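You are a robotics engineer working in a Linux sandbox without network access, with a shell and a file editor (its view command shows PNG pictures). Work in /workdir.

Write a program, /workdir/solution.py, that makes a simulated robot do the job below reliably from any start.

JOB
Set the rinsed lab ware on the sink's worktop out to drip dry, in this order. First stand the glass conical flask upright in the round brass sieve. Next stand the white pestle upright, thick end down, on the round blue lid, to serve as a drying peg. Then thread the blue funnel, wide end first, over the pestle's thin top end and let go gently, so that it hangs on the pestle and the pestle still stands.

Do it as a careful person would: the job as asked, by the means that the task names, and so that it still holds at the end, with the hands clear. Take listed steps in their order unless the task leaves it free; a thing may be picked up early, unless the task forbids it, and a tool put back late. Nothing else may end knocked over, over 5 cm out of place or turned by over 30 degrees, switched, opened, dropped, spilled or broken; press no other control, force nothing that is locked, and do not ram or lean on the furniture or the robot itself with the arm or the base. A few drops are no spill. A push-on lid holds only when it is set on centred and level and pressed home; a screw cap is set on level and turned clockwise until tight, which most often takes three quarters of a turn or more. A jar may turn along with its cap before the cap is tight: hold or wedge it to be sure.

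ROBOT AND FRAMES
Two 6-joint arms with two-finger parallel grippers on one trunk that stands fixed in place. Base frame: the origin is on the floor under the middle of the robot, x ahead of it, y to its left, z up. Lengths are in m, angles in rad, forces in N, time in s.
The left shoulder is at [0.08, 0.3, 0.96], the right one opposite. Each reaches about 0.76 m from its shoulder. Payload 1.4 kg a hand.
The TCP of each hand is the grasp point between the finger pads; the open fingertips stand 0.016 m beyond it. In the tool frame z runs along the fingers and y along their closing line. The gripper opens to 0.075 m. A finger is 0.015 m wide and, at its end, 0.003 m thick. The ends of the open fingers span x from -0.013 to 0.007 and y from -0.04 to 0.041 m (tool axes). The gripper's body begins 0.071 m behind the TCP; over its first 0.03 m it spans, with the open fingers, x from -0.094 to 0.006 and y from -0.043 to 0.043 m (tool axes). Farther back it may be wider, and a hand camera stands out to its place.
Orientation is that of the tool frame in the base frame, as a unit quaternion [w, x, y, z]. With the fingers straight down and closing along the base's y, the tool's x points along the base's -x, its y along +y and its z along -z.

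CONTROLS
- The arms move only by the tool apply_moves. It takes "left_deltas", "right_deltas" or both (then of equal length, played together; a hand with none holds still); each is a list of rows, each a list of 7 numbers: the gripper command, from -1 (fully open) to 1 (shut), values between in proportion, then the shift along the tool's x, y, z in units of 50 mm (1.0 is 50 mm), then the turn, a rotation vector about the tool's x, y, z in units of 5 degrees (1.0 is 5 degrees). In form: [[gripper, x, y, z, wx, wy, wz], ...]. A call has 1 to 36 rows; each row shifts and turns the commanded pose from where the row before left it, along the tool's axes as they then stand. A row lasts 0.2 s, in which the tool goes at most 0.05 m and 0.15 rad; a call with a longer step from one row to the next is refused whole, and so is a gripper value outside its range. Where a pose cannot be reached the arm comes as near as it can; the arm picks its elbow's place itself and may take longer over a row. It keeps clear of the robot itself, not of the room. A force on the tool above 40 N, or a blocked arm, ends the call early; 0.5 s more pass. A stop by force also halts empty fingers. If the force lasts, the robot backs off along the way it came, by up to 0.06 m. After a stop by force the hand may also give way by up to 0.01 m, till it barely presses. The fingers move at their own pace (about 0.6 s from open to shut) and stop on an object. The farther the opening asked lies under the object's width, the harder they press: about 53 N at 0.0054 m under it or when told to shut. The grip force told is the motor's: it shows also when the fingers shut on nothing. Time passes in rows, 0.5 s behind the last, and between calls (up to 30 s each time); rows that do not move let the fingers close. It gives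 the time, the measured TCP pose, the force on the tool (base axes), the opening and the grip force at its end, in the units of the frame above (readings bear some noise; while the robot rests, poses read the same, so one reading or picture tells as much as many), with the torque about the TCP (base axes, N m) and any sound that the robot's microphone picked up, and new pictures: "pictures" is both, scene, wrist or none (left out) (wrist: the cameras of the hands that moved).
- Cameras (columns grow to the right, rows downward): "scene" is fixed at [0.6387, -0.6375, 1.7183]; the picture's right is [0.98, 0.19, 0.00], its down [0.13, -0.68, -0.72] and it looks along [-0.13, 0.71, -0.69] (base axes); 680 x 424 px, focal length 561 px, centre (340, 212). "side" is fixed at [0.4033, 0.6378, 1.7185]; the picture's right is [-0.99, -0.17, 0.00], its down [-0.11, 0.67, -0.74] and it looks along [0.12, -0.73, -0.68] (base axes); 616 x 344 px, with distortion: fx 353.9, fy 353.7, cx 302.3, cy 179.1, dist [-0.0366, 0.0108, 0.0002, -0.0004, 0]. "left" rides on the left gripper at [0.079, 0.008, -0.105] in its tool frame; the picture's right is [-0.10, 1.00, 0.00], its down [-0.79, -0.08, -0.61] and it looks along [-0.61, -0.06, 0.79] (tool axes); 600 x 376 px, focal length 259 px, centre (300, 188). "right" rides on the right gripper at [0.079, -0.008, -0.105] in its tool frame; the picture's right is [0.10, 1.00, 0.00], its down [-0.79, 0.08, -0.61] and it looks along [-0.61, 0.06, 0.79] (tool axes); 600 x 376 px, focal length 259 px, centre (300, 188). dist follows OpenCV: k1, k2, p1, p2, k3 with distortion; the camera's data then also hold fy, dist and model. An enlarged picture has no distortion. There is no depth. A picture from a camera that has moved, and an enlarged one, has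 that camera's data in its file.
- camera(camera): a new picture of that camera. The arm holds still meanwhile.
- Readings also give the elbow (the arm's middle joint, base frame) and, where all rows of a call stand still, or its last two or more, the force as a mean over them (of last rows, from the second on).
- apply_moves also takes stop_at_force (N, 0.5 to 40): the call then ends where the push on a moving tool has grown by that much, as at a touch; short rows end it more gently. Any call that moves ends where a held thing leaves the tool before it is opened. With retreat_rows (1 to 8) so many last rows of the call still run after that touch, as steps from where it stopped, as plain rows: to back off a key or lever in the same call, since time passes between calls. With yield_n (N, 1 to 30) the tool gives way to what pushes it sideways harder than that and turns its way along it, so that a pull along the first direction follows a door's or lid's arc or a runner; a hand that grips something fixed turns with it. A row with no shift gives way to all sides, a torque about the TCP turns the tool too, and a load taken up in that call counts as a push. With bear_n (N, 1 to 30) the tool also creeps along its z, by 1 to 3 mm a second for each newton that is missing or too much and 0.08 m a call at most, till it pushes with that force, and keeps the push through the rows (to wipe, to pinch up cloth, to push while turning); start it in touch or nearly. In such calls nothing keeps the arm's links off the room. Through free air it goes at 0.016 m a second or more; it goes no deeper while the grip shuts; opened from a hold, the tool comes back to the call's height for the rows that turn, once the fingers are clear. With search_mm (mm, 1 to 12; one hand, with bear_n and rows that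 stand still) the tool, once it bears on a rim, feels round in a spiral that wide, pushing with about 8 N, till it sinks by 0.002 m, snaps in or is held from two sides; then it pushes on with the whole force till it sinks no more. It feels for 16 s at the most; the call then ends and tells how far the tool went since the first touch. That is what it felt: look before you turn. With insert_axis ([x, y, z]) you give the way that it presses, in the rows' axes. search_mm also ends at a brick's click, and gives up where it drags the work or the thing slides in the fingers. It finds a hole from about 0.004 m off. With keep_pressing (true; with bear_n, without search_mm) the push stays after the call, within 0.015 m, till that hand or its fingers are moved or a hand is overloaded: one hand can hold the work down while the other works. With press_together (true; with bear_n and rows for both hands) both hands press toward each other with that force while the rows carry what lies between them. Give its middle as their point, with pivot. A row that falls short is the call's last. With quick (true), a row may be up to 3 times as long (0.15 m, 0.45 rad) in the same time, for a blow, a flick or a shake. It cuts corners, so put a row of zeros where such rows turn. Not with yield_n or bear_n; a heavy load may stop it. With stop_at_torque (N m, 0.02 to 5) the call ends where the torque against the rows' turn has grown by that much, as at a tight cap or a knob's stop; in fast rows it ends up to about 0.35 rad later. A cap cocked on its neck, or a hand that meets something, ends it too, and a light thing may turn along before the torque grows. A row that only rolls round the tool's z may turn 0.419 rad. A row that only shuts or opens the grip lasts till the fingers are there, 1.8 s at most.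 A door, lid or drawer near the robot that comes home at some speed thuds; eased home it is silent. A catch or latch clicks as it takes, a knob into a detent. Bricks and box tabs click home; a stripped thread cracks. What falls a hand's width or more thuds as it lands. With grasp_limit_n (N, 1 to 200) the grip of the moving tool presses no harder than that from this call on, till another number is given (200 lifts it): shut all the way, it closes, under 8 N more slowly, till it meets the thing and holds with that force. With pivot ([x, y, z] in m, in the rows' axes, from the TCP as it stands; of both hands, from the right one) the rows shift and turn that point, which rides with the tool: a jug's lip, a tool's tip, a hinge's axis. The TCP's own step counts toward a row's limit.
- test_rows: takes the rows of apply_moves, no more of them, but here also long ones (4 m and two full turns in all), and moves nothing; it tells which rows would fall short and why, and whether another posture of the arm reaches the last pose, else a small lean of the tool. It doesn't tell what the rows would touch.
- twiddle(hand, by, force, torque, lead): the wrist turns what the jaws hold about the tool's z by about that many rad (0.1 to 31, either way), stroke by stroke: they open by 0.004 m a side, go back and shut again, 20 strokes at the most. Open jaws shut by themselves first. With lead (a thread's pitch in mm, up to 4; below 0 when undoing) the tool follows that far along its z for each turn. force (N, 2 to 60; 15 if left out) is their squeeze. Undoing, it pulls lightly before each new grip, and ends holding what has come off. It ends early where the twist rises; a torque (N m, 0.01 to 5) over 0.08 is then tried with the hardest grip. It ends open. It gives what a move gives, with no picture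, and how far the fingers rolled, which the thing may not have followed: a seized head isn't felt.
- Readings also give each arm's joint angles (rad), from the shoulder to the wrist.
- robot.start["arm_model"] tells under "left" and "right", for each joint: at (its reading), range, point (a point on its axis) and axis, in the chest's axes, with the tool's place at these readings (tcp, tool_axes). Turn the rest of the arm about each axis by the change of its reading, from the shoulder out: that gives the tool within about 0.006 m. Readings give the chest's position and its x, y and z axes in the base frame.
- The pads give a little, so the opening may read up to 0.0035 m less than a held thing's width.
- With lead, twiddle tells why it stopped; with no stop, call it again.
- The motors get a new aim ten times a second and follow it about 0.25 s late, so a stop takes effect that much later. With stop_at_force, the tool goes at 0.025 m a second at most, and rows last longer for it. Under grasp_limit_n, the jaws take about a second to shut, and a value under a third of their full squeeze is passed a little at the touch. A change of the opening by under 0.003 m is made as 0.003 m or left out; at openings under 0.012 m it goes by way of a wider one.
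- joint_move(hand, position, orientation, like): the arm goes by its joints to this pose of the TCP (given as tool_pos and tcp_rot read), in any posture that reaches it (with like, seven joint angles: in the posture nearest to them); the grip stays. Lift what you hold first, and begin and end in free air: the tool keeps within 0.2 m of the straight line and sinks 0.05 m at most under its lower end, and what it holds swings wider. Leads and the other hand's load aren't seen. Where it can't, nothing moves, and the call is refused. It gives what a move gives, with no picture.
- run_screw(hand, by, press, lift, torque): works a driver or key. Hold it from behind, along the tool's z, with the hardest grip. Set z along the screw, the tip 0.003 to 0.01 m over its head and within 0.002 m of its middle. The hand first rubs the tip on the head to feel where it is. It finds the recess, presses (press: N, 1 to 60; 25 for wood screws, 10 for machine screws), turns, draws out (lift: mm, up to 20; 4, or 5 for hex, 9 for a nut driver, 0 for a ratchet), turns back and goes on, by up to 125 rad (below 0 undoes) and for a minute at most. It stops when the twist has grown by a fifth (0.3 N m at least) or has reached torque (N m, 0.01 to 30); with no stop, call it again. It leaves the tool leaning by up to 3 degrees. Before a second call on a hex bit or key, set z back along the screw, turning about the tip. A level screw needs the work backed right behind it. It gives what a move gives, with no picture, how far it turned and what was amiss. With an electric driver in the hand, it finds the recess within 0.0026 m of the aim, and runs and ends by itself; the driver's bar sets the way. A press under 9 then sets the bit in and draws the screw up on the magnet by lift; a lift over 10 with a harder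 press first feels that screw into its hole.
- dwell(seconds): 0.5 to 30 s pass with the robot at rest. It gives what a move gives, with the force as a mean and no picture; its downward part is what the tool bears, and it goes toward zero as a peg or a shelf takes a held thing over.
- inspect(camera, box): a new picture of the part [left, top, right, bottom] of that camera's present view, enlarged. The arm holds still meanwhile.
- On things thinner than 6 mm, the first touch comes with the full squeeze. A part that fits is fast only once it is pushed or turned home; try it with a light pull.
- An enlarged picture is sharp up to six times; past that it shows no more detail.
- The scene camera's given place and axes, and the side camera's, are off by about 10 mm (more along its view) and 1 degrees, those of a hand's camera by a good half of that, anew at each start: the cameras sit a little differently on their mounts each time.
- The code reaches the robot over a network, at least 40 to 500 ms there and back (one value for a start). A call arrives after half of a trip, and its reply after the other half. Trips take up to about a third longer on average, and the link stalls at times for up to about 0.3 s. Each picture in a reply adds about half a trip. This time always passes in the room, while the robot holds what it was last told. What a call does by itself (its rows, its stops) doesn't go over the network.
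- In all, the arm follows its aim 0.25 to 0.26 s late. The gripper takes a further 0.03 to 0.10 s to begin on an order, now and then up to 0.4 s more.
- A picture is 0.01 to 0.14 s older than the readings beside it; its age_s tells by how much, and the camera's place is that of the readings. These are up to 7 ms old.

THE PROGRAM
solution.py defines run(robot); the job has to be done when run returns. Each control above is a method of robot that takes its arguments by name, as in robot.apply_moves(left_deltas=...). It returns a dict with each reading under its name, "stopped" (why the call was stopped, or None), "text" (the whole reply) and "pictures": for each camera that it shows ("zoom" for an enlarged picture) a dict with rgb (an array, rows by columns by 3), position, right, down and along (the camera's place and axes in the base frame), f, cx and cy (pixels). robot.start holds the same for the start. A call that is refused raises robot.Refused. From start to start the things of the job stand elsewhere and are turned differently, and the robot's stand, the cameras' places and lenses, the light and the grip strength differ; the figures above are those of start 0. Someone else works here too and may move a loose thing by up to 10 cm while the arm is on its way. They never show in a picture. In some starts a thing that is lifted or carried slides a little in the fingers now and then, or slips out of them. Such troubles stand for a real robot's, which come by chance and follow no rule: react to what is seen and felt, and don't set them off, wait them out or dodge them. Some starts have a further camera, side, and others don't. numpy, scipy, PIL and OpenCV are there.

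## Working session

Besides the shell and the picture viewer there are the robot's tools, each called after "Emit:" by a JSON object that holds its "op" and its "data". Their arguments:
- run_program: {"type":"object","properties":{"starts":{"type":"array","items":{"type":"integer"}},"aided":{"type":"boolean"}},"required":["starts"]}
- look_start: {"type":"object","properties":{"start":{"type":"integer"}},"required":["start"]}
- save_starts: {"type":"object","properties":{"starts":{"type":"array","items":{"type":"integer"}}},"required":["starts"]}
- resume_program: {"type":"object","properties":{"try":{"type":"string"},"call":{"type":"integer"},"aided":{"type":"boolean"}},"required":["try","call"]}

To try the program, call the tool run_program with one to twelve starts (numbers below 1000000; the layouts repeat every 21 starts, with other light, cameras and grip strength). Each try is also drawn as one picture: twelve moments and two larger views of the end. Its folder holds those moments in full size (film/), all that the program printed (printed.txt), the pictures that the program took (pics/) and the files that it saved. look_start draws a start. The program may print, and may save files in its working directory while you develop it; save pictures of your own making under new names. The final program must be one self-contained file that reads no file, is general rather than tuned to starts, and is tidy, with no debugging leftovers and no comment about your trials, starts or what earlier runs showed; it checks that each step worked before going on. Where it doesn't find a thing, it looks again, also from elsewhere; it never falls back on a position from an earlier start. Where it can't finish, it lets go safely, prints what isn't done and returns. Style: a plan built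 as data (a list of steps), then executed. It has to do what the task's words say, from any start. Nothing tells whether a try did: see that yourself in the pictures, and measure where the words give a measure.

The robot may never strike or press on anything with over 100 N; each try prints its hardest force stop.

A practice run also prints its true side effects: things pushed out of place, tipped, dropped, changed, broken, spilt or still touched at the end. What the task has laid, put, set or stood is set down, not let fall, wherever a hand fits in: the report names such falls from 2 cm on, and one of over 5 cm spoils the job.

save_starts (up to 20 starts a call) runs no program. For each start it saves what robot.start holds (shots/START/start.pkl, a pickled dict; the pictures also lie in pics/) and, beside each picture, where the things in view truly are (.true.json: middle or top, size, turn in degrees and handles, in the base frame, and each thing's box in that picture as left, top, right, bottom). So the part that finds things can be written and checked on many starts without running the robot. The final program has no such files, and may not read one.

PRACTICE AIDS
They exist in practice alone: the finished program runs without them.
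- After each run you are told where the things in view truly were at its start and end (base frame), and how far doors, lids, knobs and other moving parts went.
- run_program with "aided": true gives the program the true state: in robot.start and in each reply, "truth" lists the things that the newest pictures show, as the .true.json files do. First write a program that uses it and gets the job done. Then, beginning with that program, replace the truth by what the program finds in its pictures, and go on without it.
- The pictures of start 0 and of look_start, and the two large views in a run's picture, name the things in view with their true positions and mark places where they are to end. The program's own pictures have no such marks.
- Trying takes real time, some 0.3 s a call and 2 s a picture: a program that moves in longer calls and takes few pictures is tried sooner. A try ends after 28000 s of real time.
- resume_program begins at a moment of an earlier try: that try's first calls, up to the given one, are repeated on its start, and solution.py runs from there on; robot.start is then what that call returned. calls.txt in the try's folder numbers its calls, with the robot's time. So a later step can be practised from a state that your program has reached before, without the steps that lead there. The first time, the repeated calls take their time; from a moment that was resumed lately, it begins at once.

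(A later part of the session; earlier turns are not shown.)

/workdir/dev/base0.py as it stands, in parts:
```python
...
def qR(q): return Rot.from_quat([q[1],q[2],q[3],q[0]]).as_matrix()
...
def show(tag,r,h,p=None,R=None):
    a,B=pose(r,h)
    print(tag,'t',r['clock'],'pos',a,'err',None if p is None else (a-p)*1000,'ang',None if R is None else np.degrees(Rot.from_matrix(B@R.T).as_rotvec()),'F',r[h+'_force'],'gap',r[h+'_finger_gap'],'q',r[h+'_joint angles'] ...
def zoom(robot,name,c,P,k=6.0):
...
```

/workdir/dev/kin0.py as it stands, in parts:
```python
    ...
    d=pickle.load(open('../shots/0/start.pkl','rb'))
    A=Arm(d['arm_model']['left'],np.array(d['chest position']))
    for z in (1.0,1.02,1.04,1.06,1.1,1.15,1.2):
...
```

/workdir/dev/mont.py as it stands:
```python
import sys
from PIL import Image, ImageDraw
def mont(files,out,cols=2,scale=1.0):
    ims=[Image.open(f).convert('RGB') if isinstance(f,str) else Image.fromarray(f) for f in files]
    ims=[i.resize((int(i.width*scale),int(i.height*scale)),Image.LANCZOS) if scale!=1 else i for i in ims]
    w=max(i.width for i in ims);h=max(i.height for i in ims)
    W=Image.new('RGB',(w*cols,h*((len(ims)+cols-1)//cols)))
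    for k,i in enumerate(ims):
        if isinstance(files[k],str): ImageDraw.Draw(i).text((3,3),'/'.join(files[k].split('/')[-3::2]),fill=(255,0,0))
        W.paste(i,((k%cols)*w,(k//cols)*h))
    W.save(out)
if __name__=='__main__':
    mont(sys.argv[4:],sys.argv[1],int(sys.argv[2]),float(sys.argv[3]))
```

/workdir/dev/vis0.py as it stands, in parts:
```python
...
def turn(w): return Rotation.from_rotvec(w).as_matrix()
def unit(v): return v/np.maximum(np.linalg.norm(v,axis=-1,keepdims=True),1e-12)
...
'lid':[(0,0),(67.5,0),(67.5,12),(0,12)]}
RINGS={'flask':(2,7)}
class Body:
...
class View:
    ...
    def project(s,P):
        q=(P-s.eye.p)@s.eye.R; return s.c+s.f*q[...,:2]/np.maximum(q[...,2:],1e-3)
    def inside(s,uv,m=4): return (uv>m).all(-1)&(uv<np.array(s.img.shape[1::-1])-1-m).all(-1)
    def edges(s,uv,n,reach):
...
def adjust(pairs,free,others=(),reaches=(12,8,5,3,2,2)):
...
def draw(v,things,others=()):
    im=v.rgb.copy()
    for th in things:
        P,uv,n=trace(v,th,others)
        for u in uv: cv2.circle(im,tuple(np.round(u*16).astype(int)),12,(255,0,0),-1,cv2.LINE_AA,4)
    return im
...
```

View /tmp/a.png

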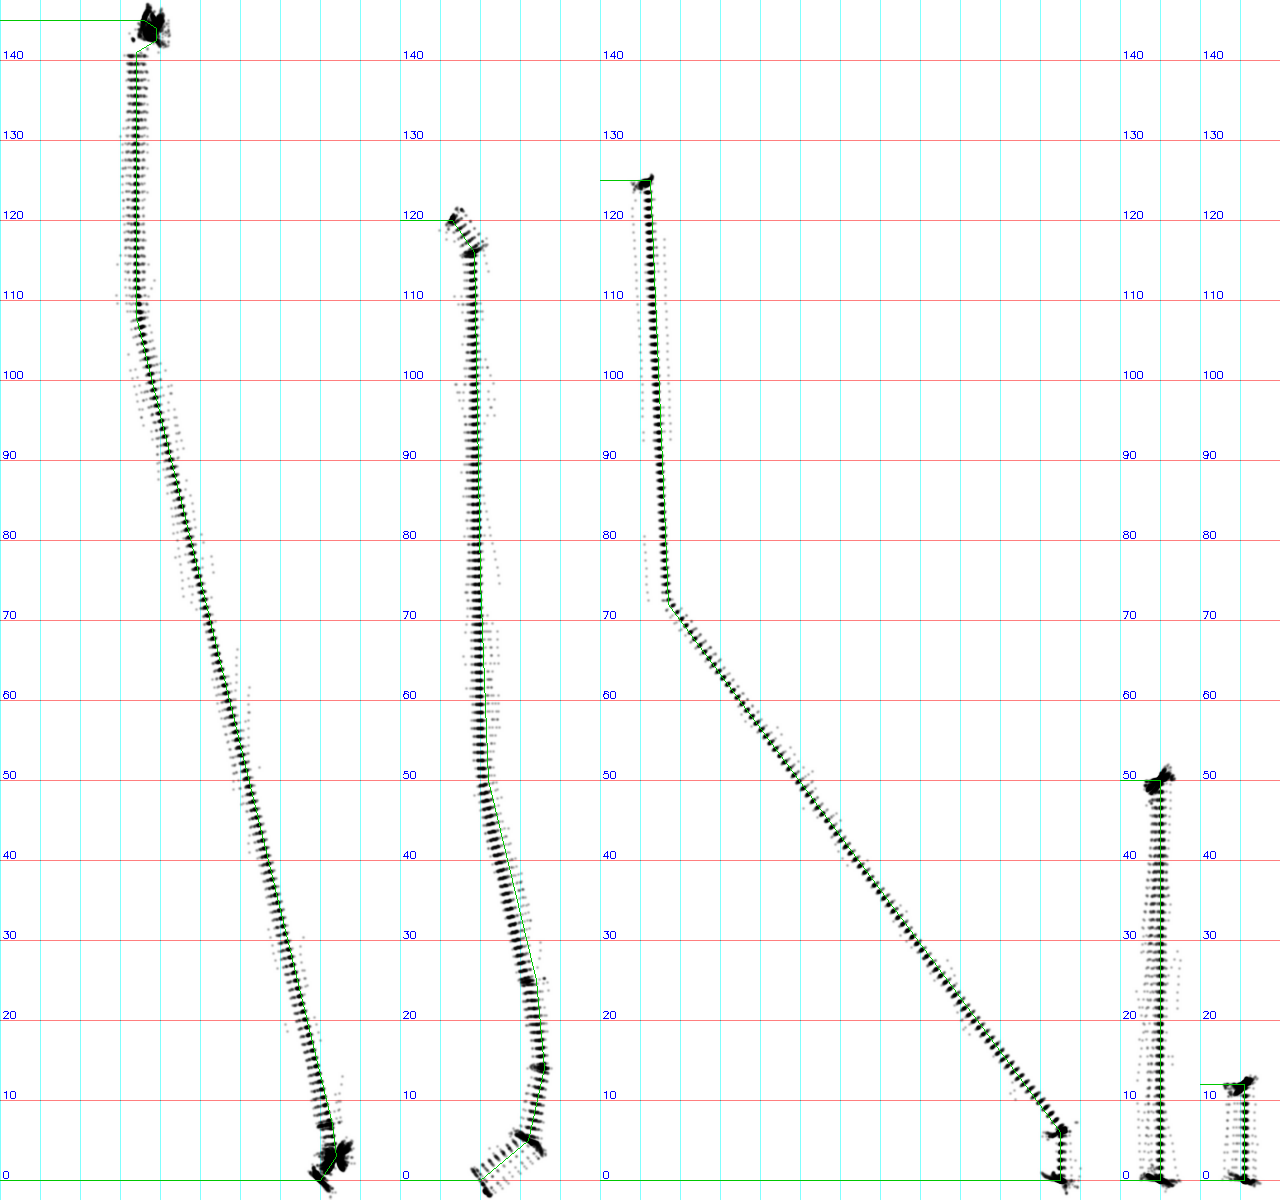

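```bash
cd /workdir/dev; python3 - <<'E'
import re
s=open('vis0.py').read()
s=re.sub(r"'flask':\[.*\],","'flask':[(0,0),(39.5,0),(42,3),(16.8,108),(16.8,141),(19.5,143.5),(18,145),(0,145)],",s)
s=re.sub(r"'pestle':\[.*\],","'pestle':[(0,0),(9.5,0),(15.5,4.5),(17.7,11),(17.3,18),(12,40),(10,52),(9,116),(6.5,120),(0,120)],",s)
s=re.sub(r"'funnel':\[\(.*\],","'funnel':[(0,0),(57.5,0),(57.5,6),(8.1,72),(5.9,125),(0,125)],",s)
s=s.replace("RINGS={'flask':(2,7)}","RINGS={'flask':(2,5)}")
open('vis0.py','w').write(s)
E
cat > fing1.py <<'E'
import pickle
from vis0 import *
from base0 import qR
from PIL import Image
np.set_printoptions(precision=1,suppress=True,linewidth=200)
# silhouettes of the fingers, back-projected on the planes x=7mm (outer) and y=gap/2 (inner)
S=8; im=np.full((130*S,170*S,3),255,np.uint8); acc=[]
for s in range(40):
    d=pickle.load(open(f'../shots/{s}/start.pkl','rb'))
    for h in('left','right'):
        pic=d['pictures'][h]; v=View(pic); R=qR(d[h+'_tcp_rot']); p=np.array(d[h+'_tool_pos'])
        if s<2: print(h,R.T@(v.eye.p-p)*1000,(R.T@v.eye.R).T*1000)
ims=[]
for s,h in((0,'right'),(5,'left')):
    d=pickle.load(open(f'../shots/{s}/start.pkl','rb')); a=d['pictures'][h]['rgb'][130:376,50:560]
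    a=(255*(a/255.)**0.6).astype(np.uint8)
    ims.append(cv2.resize(a,None,fx=2.6,fy=2.6,interpolation=cv2.INTER_CUBIC))
Image.fromarray(np.vstack(ims)).save('/tmp/a.png')
E
python3 fing1.py
```

```text
left [  78.6    6.2 -104.8] [[ -97.2  995.3    0.3]
 [-788.1  -76.8 -610.7]
 [-607.8  -59.6  791.8]]
right [  79.6   -8.3 -104.7] [[  97.5  995.2    0.1]
 [-787.7   77.2 -611.2]
 [-608.3   59.5  791.5]]
left [  79.     5.9 -105.1] [[ -96.7  995.3    0. ]
 [-787.   -76.5 -612.2]
 [-609.3  -59.3  790.7]]
right [  79.7   -8.3 -104.6] [[  96.3  995.4   -2. ]
 [-787.5   74.9 -611.8]
 [-608.8   60.5  791. ]]
```

View /tmp/a.png

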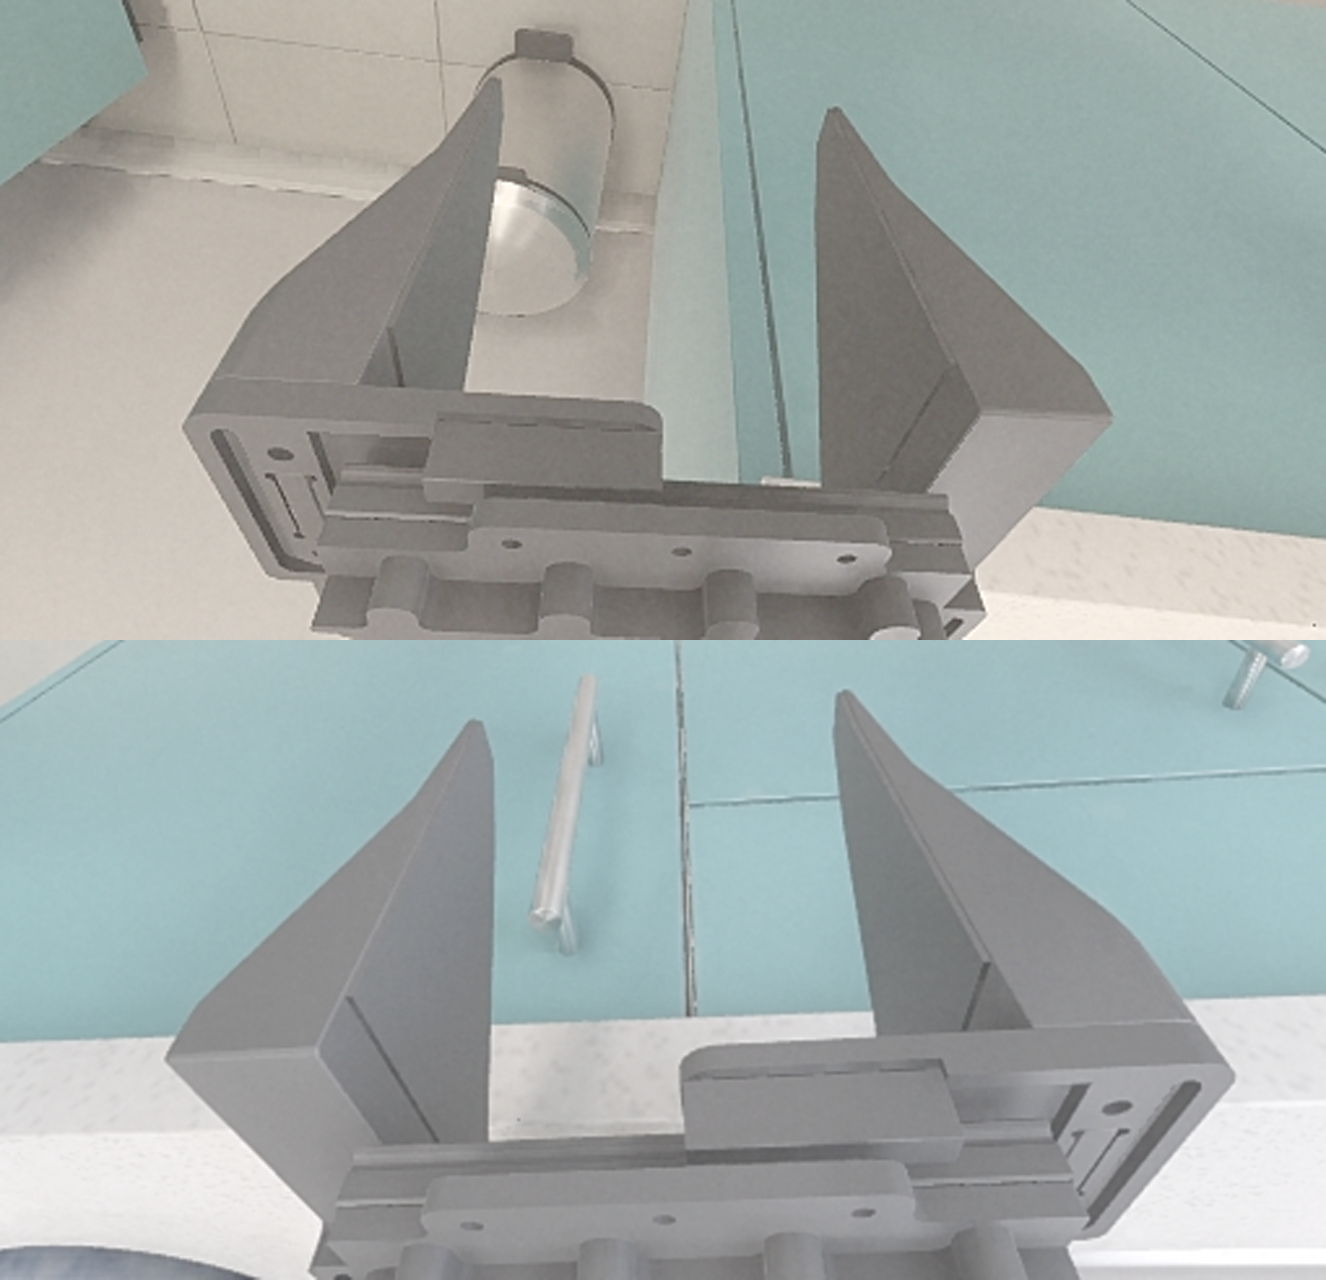

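```bash
cd /workdir/dev; cat > fing2.py <<'E'
import pickle
from vis0 import *
from base0 import qR
from scipy.optimize import least_squares
from mont import mont
np.set_printoptions(precision=2,suppress=True,linewidth=200)
def verts(a): return np.array([[a[0],a[10],a[1]],[a[2],0,16],[a[3],0,16],[a[3],3,16],[a[3],a[4],a[5]],[a[3],a[6],a[7]],[a[3],a[8],a[9]]])/1000
class Fingers(Body):
    name='f'
    def __init__(s,a,gap): super().__init__([0,0,0]); s.a=a; s.gap=gap
    def lines(s):
        V=verts(s.a)+[0,s.gap/2,0]; return [(V[k]*[1,g,1],V[k+1]*[1,g,1]) for g in(1,-1) for k in range(6)]
    def outline(s,eye,step=0.002):
        P=[];T=[];s.k=[]
        for k,(a,b) in enumerate(s.lines()):
            m=max(1,int(np.linalg.norm(b-a)/step)); P.append(a+(b-a)*((np.arange(m)+.5)/m)[:,None]); T.append(np.tile(unit(b-a),(m,1))); s.k+=[k]*m
        s.k=np.array(s.k); return np.vstack(P),np.vstack(T)
V=[]
for s in range(40):
    d=pickle.load(open(f'../shots/{s}/start.pkl','rb'))
    for h in('left','right'):
        v=View(d['pictures'][h]); R=qR(d[h+'_tcp_rot']); p=np.array(d[h+'_tool_pos']); v.eye=Body(R.T@(v.eye.p-p),R.T@v.eye.R); v.e0=Body(v.eye.p,v.eye.R); v.h=h; V.append(v)
v=V[1]; e=v.eye.p-0.004*v.eye.R[:,2]
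def bp(u,ax,val):
    r=v.eye.R@np.r_[(np.array(u)-v.c)/v.f,1]; return (e+r*(val-e[ax])/r[ax])*1000
for u in((371.2,171.5),(241,160.4),(394,201),(464.6,269),(477,291)): print(bp(u,0,.007))
for u in((364.6,185.8),(366,310.8)): print(bp(u,1,.0375))
a=np.array([-45,-22,-6,7,7.5,-4,26,-45,27,-55,0.])
O=np.stack(np.meshgrid(np.arange(-24,25,2),np.arange(-24,25,2),np.arange(-36,37,3)),-1).reshape(-1,3)/1000
for it in range(4):
    F=Fingers(a,.075); obs=[]
    for v in V:
        if it<2:
            v.eye=Body(v.e0.p,v.e0.R); g=cv2.GaussianBlur(v.img.mean(2),(0,0),2); gx=cv2.Sobel(g,cv2.CV_32F,1,0)/8; gy=cv2.Sobel(g,cv2.CV_32F,0,1)/8
            P,T=F.outline(0,.004); uv=v.project(P); n=unit((v.project(P+1e-4*T)-uv)[:,::-1]*[1,-1]); D=O@v.eye.R.T
            u=np.clip(np.round(v.project(P+D[:,None])).astype(int),0,[599,375]); r=abs(gx[u[...,1],u[...,0]]*n[:,0]+gy[u[...,1],u[...,0]]*n[:,1])
            v.eye.p=v.eye.p-D[(r/(r+4)).mean(1).argmax()]
        adjust([(v,F)],{v.eye:[.01]*3+[.004]*3},(),(8,5,4,3))
        P,T=F.outline(0); uv=v.project(P); n=unit((v.project(P+1e-4*T)-uv)[:,::-1]*[1,-1]); d,g=v.edges(uv,n,6 if it<2 else 3); ok=(g>3)&v.inside(uv)
        obs.append((np.c_[(uv+n*d[:,None]-v.c)/v.f,np.ones(len(uv))][ok],F.k[ok]))
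    x0=np.r_[a,np.concatenate([np.r_[(v.eye.p-v.e0.p)@v.e0.R*1000,np.degrees(Rotation.from_matrix(v.e0.R.T@v.eye.R).as_rotvec())] for v in V])]
    def res(x):
        L=np.array(Fingers(x[:11],.075).lines()); out=[]
        for i,(v,(r,k)) in enumerate(zip(V,obs)):
            c=x[11+6*i:17+6*i]; p=v.e0.p+v.e0.R@c[:3]/1000; R=v.e0.R@turn(np.radians(c[3:]))
            N=np.cross(L[:,0]-p,L[:,1]-p)@R; N/=np.linalg.norm(N[:,:2],axis=1)[:,None]
            e=(N[k]*r).sum(1)*v.f; out+=[e/np.sqrt(1+(e/1.0)**2)/1.0,c/[6,6,10,.6,.6,.6]]
        return np.concatenate(out+[[(x[3]-7)/.3,(x[1]+22)/.01,(x[9]+55)/.01]])
    from scipy.sparse import lil_matrix
    m=len(res(x0)); Sp=lil_matrix((m,len(x0))); Sp[:,:11]=1; j=0
    for i,(r,k) in enumerate(obs): Sp[j:j+len(k)+6,11+6*i:17+6*i]=1; j+=len(k)+6
    x=x0
    from scipy.optimize._numdiff import approx_derivative
    for _ in range(8):
        J=approx_derivative(res,x,method='2-point',abs_step=1e-4,sparsity=Sp); H=(J.T@J).toarray(); x=x-0.8*np.linalg.solve(H+1e-3*np.eye(len(x)),J.T@res(x))
    a=x[:11]; C=x[11:].reshape(-1,6); print(it,a,'rms',np.sqrt(np.mean(res(x)**2)))
    for v,c in zip(V,C): v.eye=Body(v.e0.p+v.e0.R@c[:3]/1000,v.e0.R@turn(np.radians(c[3:])))
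for k in(0,1): print('mean',C[k::2].mean(0),'sd',C[k::2].std(0),'max',abs(C[k::2]).max(0))
print(verts(a)*1000)
F=Fingers(a,.075); mont([draw(v,[F])[120:340,50:570] for v in V[:6]],'/tmp/a.png',2,1.3)
E
time python3 fing2.py
```

```text
[ 7.   38.07  9.06]
[  7.   -32.31   9.39]
[  7.    43.71 -14.93]
[  7.    59.43 -51.21]
[  7.    59.24 -59.89]
[-3.99 37.5  10.49]
[-43.23  37.5  -42.45]
0 [-40.22 -22.    -6.95   6.79   7.73  -9.94  25.25 -51.98  25.31 -55.     1.8 ] rms 0.2902614627696218
1 [ -39.48  -22.     -5.96    6.81    7.71  -10.19   82.67 -190.07   71.7   -55.      1.63] rms 0.2694039218039837
2 [ -39.51  -22.     -5.79    6.8     7.7   -10.16   83.56 -192.48   71.25  -55.      1.62] rms 0.2633540689837189
3 [ -39.52  -22.     -5.77    6.8     7.7   -10.15   84.53 -194.83   71.21  -55.      1.63] rms 0.2639328259233533
mean [-0.55 -1.09  1.01  0.09 -0.04 -0.08] sd [3.57 3.07 8.29 0.32 0.23 0.25] max [ 8.33 10.82 26.8   0.73  0.6   0.67]
mean [-0.05 -1.65  0.03  0.02  0.01  0.12] sd [2.96 3.04 6.17 0.29 0.21 0.35] max [ 5.84  9.01 18.04  0.96  0.52  0.76]
[[ -39.52    1.63  -22.  ]
 [  -5.77    0.     16.  ]
 [   6.8     0.     16.  ]
 [   6.8     3.     16.  ]
 [   6.8     7.7   -10.15]
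 [   6.8    84.53 -194.83]
 [   6.8    71.21  -55.  ]]
real	0m16.492s
user	0m15.772s
sys	0m0.892s
```

View /tmp/a.png

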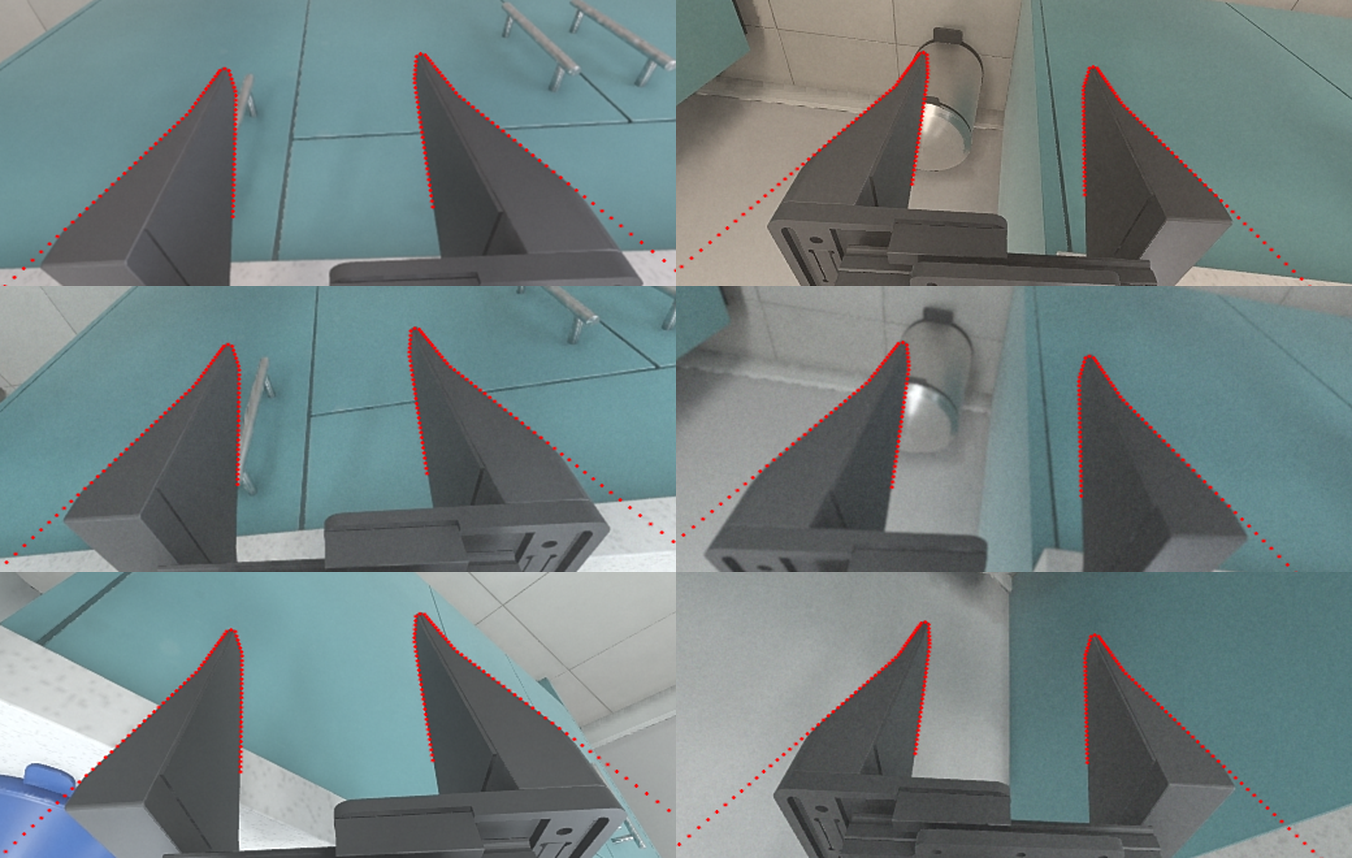

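```bash
cd /workdir/dev; cat > ov1.py <<'E'
import pickle
from vis0 import *
from base0 import qR
from mont import mont
data=pickle.load(open('/tmp/cal.pkl','rb'))
eye=[V for s,c,V,T in data if s==0 and c=='scene'][0]['lid'].eye
log=pickle.load(open('../runs/005_start0/log.pkl','rb'))
r=log[6]; v=View(r['pictures']['zoom'],eye); r=log[5]
R=qR(r['left_tcp_rot']); p=np.array(r['left_tool_pos'])
im=cv2.resize((255*(v.rgb/255.)**.6).astype(np.uint8),None,fx=2,fy=2,interpolation=cv2.INTER_CUBIC)
def mark(q,rad,col=(255,0,0)):
    X=p+R@np.array(q)/1000; u=v.project(X)*2+.5; d=(X-v.eye.p)@v.eye.R[:,2]
    cv2.circle(im,tuple(u.astype(int)),max(2,int(2*v.f*rad/1000/d)),col,1)
for g in(1,-1):
    for q in((7,39,16),(-6,39,16),(7,62,-50),(7,62,-71),(-80,62,-60),(-40,39,-22)): mark(np.array(q)*[1,g,1],0)
mark((79,8,-105),0,(0,255,0)); mark((79,8,-105),20,(0,255,0)); mark((-43,0,-167),35,(0,255,0)); mark((-43,0,-241),40,(0,255,0)); mark((-43,0,-120),30,(0,255,0))
cv2.imwrite('/tmp/a.png',im[:600,:1100,::-1])
E
python3 ov1.py
```

```text
(no output)
```

View /tmp/a.png

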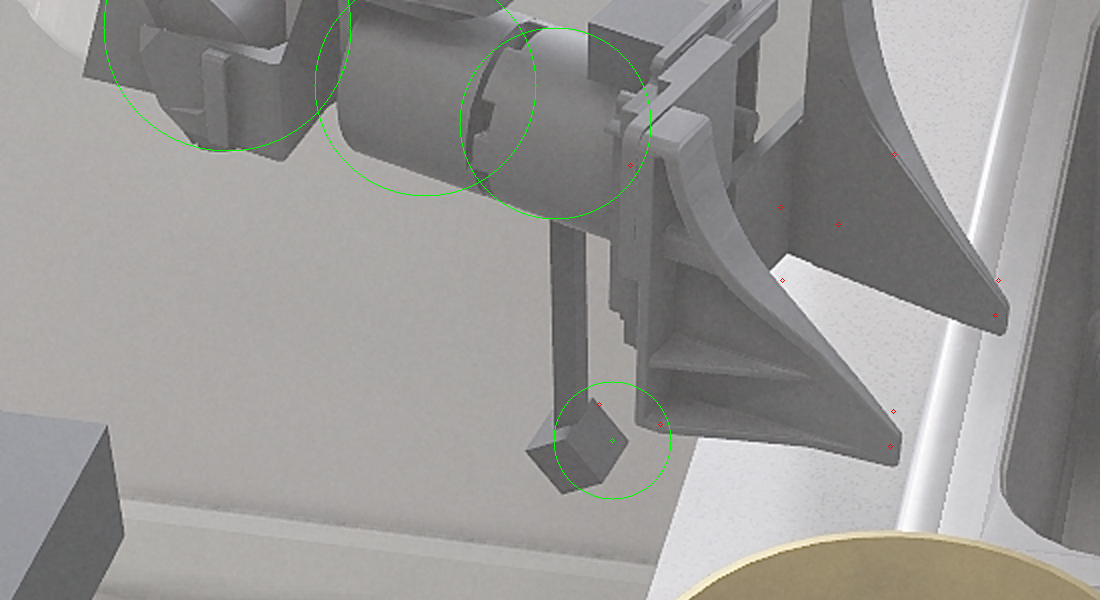

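```bash
mkdir -p /workdir/src; cd /workdir/src; cat > a_head.py <<'E'
"""Set the rinsed lab ware out to drip dry: flask in the sieve, pestle on the lid, funnel on the pestle."""
import itertools

import cv2
import numpy as np
from scipy.ndimage import gaussian_filter1d
from scipy.spatial.transform import Rotation

WORKTOP = 0.91
UP = np.array([0.0, 0.0, 1.0])

# The things are solids of revolution. Lengths in mm, profiles as (radius, height) from the axis round to the axis.
#   profile: the outer shape       rings: profile corners that show as whole circles (glass)
#   bulk: what to keep clear of    floor: the height at which another thing rests on it
#   grip: heights to take it at, the best first    room: how far off its middle a thing may be set
SHAPES = {
    "flask": dict(profile=[(0, 0), (39.5, 0), (42, 3), (16.8, 108), (16.8, 141), (19.5, 143.5), (18, 145), (0, 145)],
                  rings=(2, 5), grip=(122, 132)),
    "pestle": dict(profile=[(0, 0), (9.5, 0), (15.5, 4.5), (17.7, 11), (17.3, 18), (12, 40), (10, 52), (9, 116),
                            (6.5, 120), (0, 120)], grip=(98, 108), floor=47.5, room=0),
    "funnel": dict(profile=[(0, 0), (57.5, 0), (57.5, 6), (8.1, 72), (5.9, 125), (0, 125)], grip=(100, 112),
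                   bulk=[(0, 0), (77, 0), (77, 4), (57.5, 6), (8.1, 72), (5.9, 125), (0, 125)]),
    "sieve": dict(profile=[(0, 0), (100, 0), (100, 50), (0, 50)], floor=10, room=30,
                  bulk=[(0, 0), (100, 0), (100, 50), (97, 50), (97, 10), (0, 10)]),
    "lid": dict(profile=[(0, 0), (67.5, 0), (67.5, 12), (0, 12)], floor=3, room=15,
                bulk=[(0, 0), (67.5, 0), (67.5, 12), (65, 12), (65, 3), (0, 3)]),
}


def unit(v):
    return v / np.maximum(np.linalg.norm(v, axis=-1, keepdims=True), 1e-12)


def turn(rotvec):
    return Rotation.from_rotvec(rotvec).as_matrix()


def rotvec_of(R):
    return Rotation.from_matrix(R).as_rotvec()


def swing(a, b):
    """The smallest rotation that takes direction a to direction b."""
    axis = np.cross(a, b)
    return turn(unit(axis) * np.arctan2(np.linalg.norm(axis), np.dot(a, b)))


def heading(angle):
    return np.stack([np.cos(angle), np.sin(angle), np.zeros_like(angle)], -1)


def tool_axes(yaw, pitch):
    """The tool's axes with a level closing line, pointing along yaw and down by pitch."""
    yaw, pitch = np.broadcast_arrays(np.asarray(yaw, float), pitch)
    z = heading(yaw) * np.cos(pitch)[..., None] - UP * np.sin(pitch)[..., None]
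    y = heading(yaw + np.pi / 2)
    return np.stack([np.cross(y, z), y, z], -1)


def grid(*axes):
    return np.stack(np.meshgrid(*axes, indexing="ij"), -1).reshape(-1, len(axes))


def span(half, step):
    n = int(round(half / step))
    return np.arange(-n, n + 1) * step


class Trouble(Exception):
    """A step did not go as meant."""


class Body:
    """A rigid frame: place p and axes R."""

    def __init__(self, p, R=None):
        self.p = np.array(p, float)
        self.R = np.eye(3) if R is None else np.array(R, float)

    def __matmul__(self, other):
        return Body(self.p + self.R @ other.p, self.R @ other.R)

    def inverse(self):
        return Body(-self.R.T @ self.p, self.R.T)

    def put(self, other):
        self.p, self.R = other.p.copy(), other.R.copy()

    def shifted(self, by):
        return Body(self.p + by, self.R)

E
cat > b_things.py <<'E'

class Thing(Body):
    """A solid of revolution; p is the middle of its foot, the z of R its axis."""
    CELL, REACH, BELOW = 0.002, 0.24, 0.12

    def __init__(self, name, p=(0, 0, WORKTOP), R=None):
        super().__init__(p, R)
        shape = SHAPES[name]
        self.name = name
        self.profile = np.array(shape["profile"]) / 1000
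        self.bulk = np.array(shape.get("bulk", shape["profile"])) / 1000
        self.rings = shape.get("rings", ())
        self.grips = np.array(shape.get("grip", ())) / 1000
        self.floor, self.room = shape.get("floor", 0) / 1000, shape.get("room", 0) / 1000
        self.width, self.height = self.profile.max(0)
        free = np.ones((int(0.4 / self.CELL), int(self.REACH / self.CELL)), np.uint8)
        cv2.fillPoly(free, [np.round((self.bulk + [0, self.BELOW]) / self.CELL).astype(np.int32)], 0)
        self.field = cv2.distanceTransform(free, cv2.DIST_L2, 5) * self.CELL

    @property
    def axis(self):
        return self.R[:, 2]

    @property
    def tilt(self):
        return np.degrees(np.arccos(np.clip(self.axis[2], -1, 1)))

    def at(self, h):
        return self.p + h * self.axis

    def radius(self, h):
        return np.interp(h, self.profile[1:-1, 1], self.profile[1:-1, 0])

    def distance(self, points):
        q = (points - self.p) @ self.R
        rows, cols = self.field.shape
        row = np.clip((q[..., 2] + self.BELOW) / self.CELL + 0.5, 0, rows - 1).astype(int)
        col = np.minimum(np.hypot(q[..., 0], q[..., 1]) / self.CELL + 0.5, cols - 1).astype(int)
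        return self.field[row, col]

    def skin(self):
        """Points over its surface, in its own frame."""
        rings = [(self.bulk[:, 0].max(), 0.0)] + [(self.radius(h), h) for h in (0.025, 0.05, 0.08)]
        return np.vstack([r * heading(np.linspace(0, 2 * np.pi, max(4, int(r / 0.003)), endpoint=False)) + h * UP
                          for r, h in rings])

    def outline(self, eye, step=0.004):
        """Points and tangents of the edges that it shows to a camera at eye."""
        e = self.R.T @ (eye - self.p)
        facing = np.arctan2(e[1], e[0])
        corner, side = self.profile, np.diff(self.profile, axis=0)
        normal = unit(side[:, ::-1] * [1, -1])
        cosine = (normal * (corner[:-1] - [0, e[2]])).sum(1) / np.maximum(normal[:, 0] * np.hypot(*e[:2]), 1e-9)
        limb = np.arccos(np.clip(cosine, -1, 1))
        points, tangents = [], []
        for k, sign in itertools.product(range(1, len(side)), (-1, 1)):
            if side[k - 1, 0] * side[k, 1] > side[k - 1, 1] * side[k, 0]:
                low, high = (0, np.pi) if k in self.rings else sorted(limb[k - 1:k + 1])
                angle = facing + sign * (low + (high - low) * spread((high - low) * corner[k, 0], step))
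                points.append(corner[k, 0] * heading(angle) + corner[k, 1] * UP)
                tangents.append(heading(angle + np.pi / 2))
            if abs(cosine[k]) < 1:
                plane = np.array([heading(facing + sign * limb[k]), UP])
                along = spread(np.hypot(*side[k]), step)[:, None]
                points.append((corner[k] + along * side[k]) @ plane)
                tangents.append(np.ones_like(along) * unit(side[k]) @ plane)
        points, tangents = np.vstack(points) @ self.R.T + self.p, np.vstack(tangents) @ self.R.T
        if self.rings:
            return points, tangents
        shown = ~self.hides(eye, points, margin=-0.0007, beyond=1.0)
        return points[shown], tangents[shown]

    def hides(self, eye, points, margin=0.002, beyond=0.0):
        """Which of the points it hides from a camera at eye."""
        e, rays = self.R.T @ (eye - self.p), (points - eye) @ self.R
        length = np.linalg.norm(rays, axis=1, keepdims=True)
        size = np.hypot(self.height / 2, self.width)
        t = (rays / length @ (self.height / 2 * UP - e))[:, None] + np.linspace(-size, size, 40)
        q = e + t[..., None] * (rays / length)[:, None]
        inside = ((np.abs(q[..., 2] - self.height / 2) < self.height / 2 + margin)
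                  & (np.hypot(q[..., 0], q[..., 1]) < self.radius(q[..., 2]) + margin))
        return (inside & (t < length + beyond)).any(1)


def spread(length, step):
    """Fractions that lie about step apart along a length."""
    n = int(round(length / step))
    return (np.arange(n) + 0.5) / max(n, 1)


class Fingers(Body):
    """The two fingers' edges as their own hand's camera sees them; the frame is the tool's."""
    EDGE = np.array([(-39.5, 1.6, -22), (-5.8, 0, 16), (6.8, 0, 16), (6.8, 3, 16), (6.8, 7.7, -10.2),
                     (6.8, 21, -42)]) / 1000

    def __init__(self, gap):
        super().__init__((0, 0, 0))
        self.gap = gap

    def outline(self, eye, step=0.002):
        points, tangents = [], []
        for sign in (-1, 1):
            edge = (self.EDGE + [0, self.gap / 2, 0]) * [1, sign, 1]
            for a, b in zip(edge, edge[1:]):
                along = spread(np.linalg.norm(b - a), step)[:, None]
                points.append(a + along * (b - a))
                tangents.append(np.ones_like(along) * unit(b - a))
        return np.vstack(points) @ self.R.T + self.p, np.vstack(tangents) @ self.R.T

E
cat > d_arm.py <<'E'

class Arm:
    """One arm. Poses are true ones: the readings corrected by what the cameras have shown (shift, lean)."""
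    WRIST = np.array([-0.043, 0.0, -0.167])
    WRIST_LINK = 0.0737
    FULL_GAP = 0.075

    def __init__(self, robot, name):
        self.robot, self.name = robot, name
        joints = np.array(robot.start["arm_model"][name]["point"]) + robot.start["chest position"]
        self.base = joints[0] * [1, 1, 0]
        self.shoulder = np.hypot(*(joints[1] - joints[0])[:2]), joints[1][2]
        self.upper, self.fore = np.linalg.norm(joints[3] - joints[1]), np.linalg.norm(joints[4] - joints[3])
        self.shift, self.lean = np.zeros(3), np.eye(3)
        self.grip = -1.0
        self.held = self.in_hand = None
        self.note(robot.start)
        self.aim = Body(self.read.p, self.read.R)

    def note(self, reply):
        w, x, y, z = reply[self.name + "_tcp_rot"]
        self.read = Body(reply[self.name + "_tool_pos"], Rotation.from_quat([x, y, z, w]).as_matrix())
        self.gap = reply[self.name + "_finger_gap"]
        if self.held:
            self.held.put(self.pose @ self.in_hand)

    @property
    def pose(self):
        return Body(self.read.p + self.shift, self.lean @ self.read.R)

    def as_read(self, p, R):
        return p - self.shift, self.lean.T @ R

    def bearing(self, p):
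        return np.arctan2(p[..., 1] - self.base[1], p[..., 0] - self.base[0])

    def posture(self, p, R):
        """For tool poses: how far inside its limits the arm stays (m), and its shoulder, elbow and wrist."""
        p, R = self.as_read(p, R)
        centre = p + R @ self.WRIST
        out = heading(self.bearing(centre))
        forward, rise = (R[..., 2] * out).sum(-1), R[..., 2, 2]
        slope = np.arctan2(rise, forward)
        wrist = centre - self.WRIST_LINK * (out * np.cos(slope)[..., None] + UP * np.sin(slope)[..., None])
        shoulder = self.base + out * self.shoulder[0] + UP * self.shoulder[1]
        far, high = ((wrist - shoulder) * out).sum(-1), (wrist - shoulder)[..., 2]
        length = np.maximum(np.hypot(far, high), 1e-3)
        lift = np.arctan2(high, far) + np.arccos(
            np.clip((self.upper ** 2 + length ** 2 - self.fore ** 2) / (2 * self.upper * length), -1, 1))
        elbow = shoulder + self.upper * (out * np.cos(lift)[..., None] + UP * np.sin(lift)[..., None])
        bend = np.arctan2((wrist - elbow)[..., 2], ((wrist - elbow) * out).sum(-1)) - slope
        slack = np.minimum.reduce([self.upper + self.fore - length, length - 0.12, 0.3 * (1.75 - bend),
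                                   0.3 * (bend + 1.25), 0.3 * (np.hypot(forward, rise) - 0.3), 0.3 * (2.9 - lift)])
        return slack, shoulder, elbow, wrist

    def hand_balls(self, gap):
        """Balls (x, y, z, radius) in the tool frame that cover fingers, gripper, wrist and camera."""
        finger = np.array([(1, 3, 11, 6), (0, 4, -3, 7), (-1, 6, -18, 8), (-3, 9, -34, 10), (-5, 12, -50, 12),
                           (-5, 12, -66, 12), (-18, 5, -12, 8), (-28, 8, -34, 14), (-36, 10, -58, 18),
                           (-68, 10, -60, 18)]) + [0, 500 * gap, 0, 0]
        side = 9 if self.name == "left" else -9
        body = [(x, y, -84, 20) for x in (-14, -44, -74) for y in (-28, 0, 28)]
        body += [(-43, 0, -120, 32), (-43, 0, -160, 33), (-43, 0, -200, 36), (-90, 0, -167, 36)]
        body += [(x, side, -117, 9) for x in (0, 20, 40, 60)] + [(87, side, -116, 17)]
        return np.vstack([finger, finger * [1, -1, 1, 1], body]) / 1000

    def balls(self, p, R, gap, load=None):
        """For tool poses: the arm's slack, and middles and radii of balls that cover the arm and its load."""
        local = self.hand_balls(gap)
        if load is not None:
            local = np.vstack([local, np.c_[load, np.zeros(len(load))]])
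        slack, shoulder, elbow, wrist = self.posture(p, R)
        links = [wrist + t * (elbow - wrist) for t in np.linspace(0, 1, 7)]
        links += [elbow + t * (shoulder - elbow) for t in np.linspace(0.2, 1, 5)]
        middles = np.concatenate([p[..., None, :] + local[:, :3] @ np.swapaxes(R, -1, -2), np.stack(links, -2)], -2)
        return slack, middles, np.r_[local[:, 3], np.full(len(links), 0.042)]

    def hides(self, eye, points):
        """Which of the points the arm hides from a camera at eye."""
        _, middles, radii = self.balls(self.pose.p, self.pose.R, self.gap)
        apart = np.linalg.norm(middles - eye, axis=1) > radii + 0.028
        middles, radii = middles[apart] - eye, radii[apart]
        length = np.linalg.norm(points - eye, axis=1, keepdims=True)
        along = (points - eye) / length @ middles.T
        return ((along > 0) & (along < length) & ((middles ** 2).sum(1) - along ** 2 < (radii + 0.003) ** 2)).any(1)

    def send(self, rows, **options):
        reply = self.robot.apply_moves(**{self.name + "_deltas": rows}, **options)
        self.note(reply)
        if reply["stopped"]:
            self.aim = Body(self.read.p, self.read.R)
            raise Trouble(f"the {self.name} arm stopped: {reply['stopped']}")

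    def command(self, aims):
        """Play poses, given as the arm reads them, one to a row."""
        rows = []
        for aim in aims:
            step = self.aim.inverse() @ aim
            rows.append([self.grip, *(step.p / 0.05).tolist(), *(np.degrees(rotvec_of(step.R)) / 5).tolist()])
            self.aim = aim
        for part in np.array_split(rows, -(-len(rows) // 36)):
            self.send(part.tolist())

    def follow(self, poses, speed):
        """Go through poses at speed (m/s), starting and ending softly."""
        keys = [self.aim] + [Body(*self.as_read(pose.p, pose.R)) for pose in poses]
        turns = [rotvec_of(b.R @ a.R.T) for a, b in zip(keys, keys[1:])]
        cost = [max(np.linalg.norm(b.p - a.p) / (0.2 * speed), np.linalg.norm(w) / min(0.09, 0.8 * speed), 1e-6)
                for a, b, w in zip(keys, keys[1:], turns)]
        marks = np.r_[0, np.cumsum(cost)]
        pace = np.ones(int(marks[-1]) + 3)
        pace[[0, -1]] = 0.35
        aims = []
        for s in np.interp(np.cumsum(pace) / pace.sum() * marks[-1], marks, np.arange(len(keys))):
            k = min(int(s), len(turns) - 1)
            aims.append(Body(keys[k].p + (s - k) * (keys[k + 1].p - keys[k].p), turn((s - k) * turns[k]) @ keys[k].R))
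        self.command(aims)

    def settle(self, goal, within=0.002, tries=5):
        """Work off what the soft joints leave between the pose and the goal."""
        for _ in range(tries):
            miss = goal.p - self.pose.p
            if np.linalg.norm(miss) < within:
                break
            p, R = self.as_read(goal.p, goal.R)
            lead = np.clip(self.aim.p + miss * min(1, 0.012 / np.linalg.norm(miss)) - p, -0.025, 0.025)
            self.command([Body((self.aim.p + p + lead) / 2, R), Body(p + lead, R)])

    def slide(self, goal, speed=0.05, within=0.002):
        """Go straight to a near goal and settle there."""
        self.follow([goal], speed)
        self.settle(goal, within)

    def set_gap(self, gap, **options):
        self.grip = float(1 - 2 * gap / self.FULL_GAP)
        self.send([[self.grip, 0, 0, 0, 0, 0, 0]], **options)

    def to_polar(self, pose):
        """A pose as bearing, distance, height, yaw off the bearing, pitch and roll."""
        bearing, z = self.bearing(pose.p), pose.R[:, 2]
        yaw = np.arctan2(-pose.R[0, 1], pose.R[1, 1])
        pitch = np.arctan2(-z[2], z @ heading(yaw))
        off = (yaw - bearing + np.pi) % (2 * np.pi) - np.pi
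        return np.array([bearing, np.hypot(*(pose.p - self.base)[:2]), pose.p[2], off, pitch])

    def from_polar(self, q):
        return (self.base + q[..., 1:2] * heading(q[..., 0]) + q[..., 2:3] * UP,
                tool_axes(q[..., 0] + q[..., 3], q[..., 4]))

E
```

```text
(no output)
```

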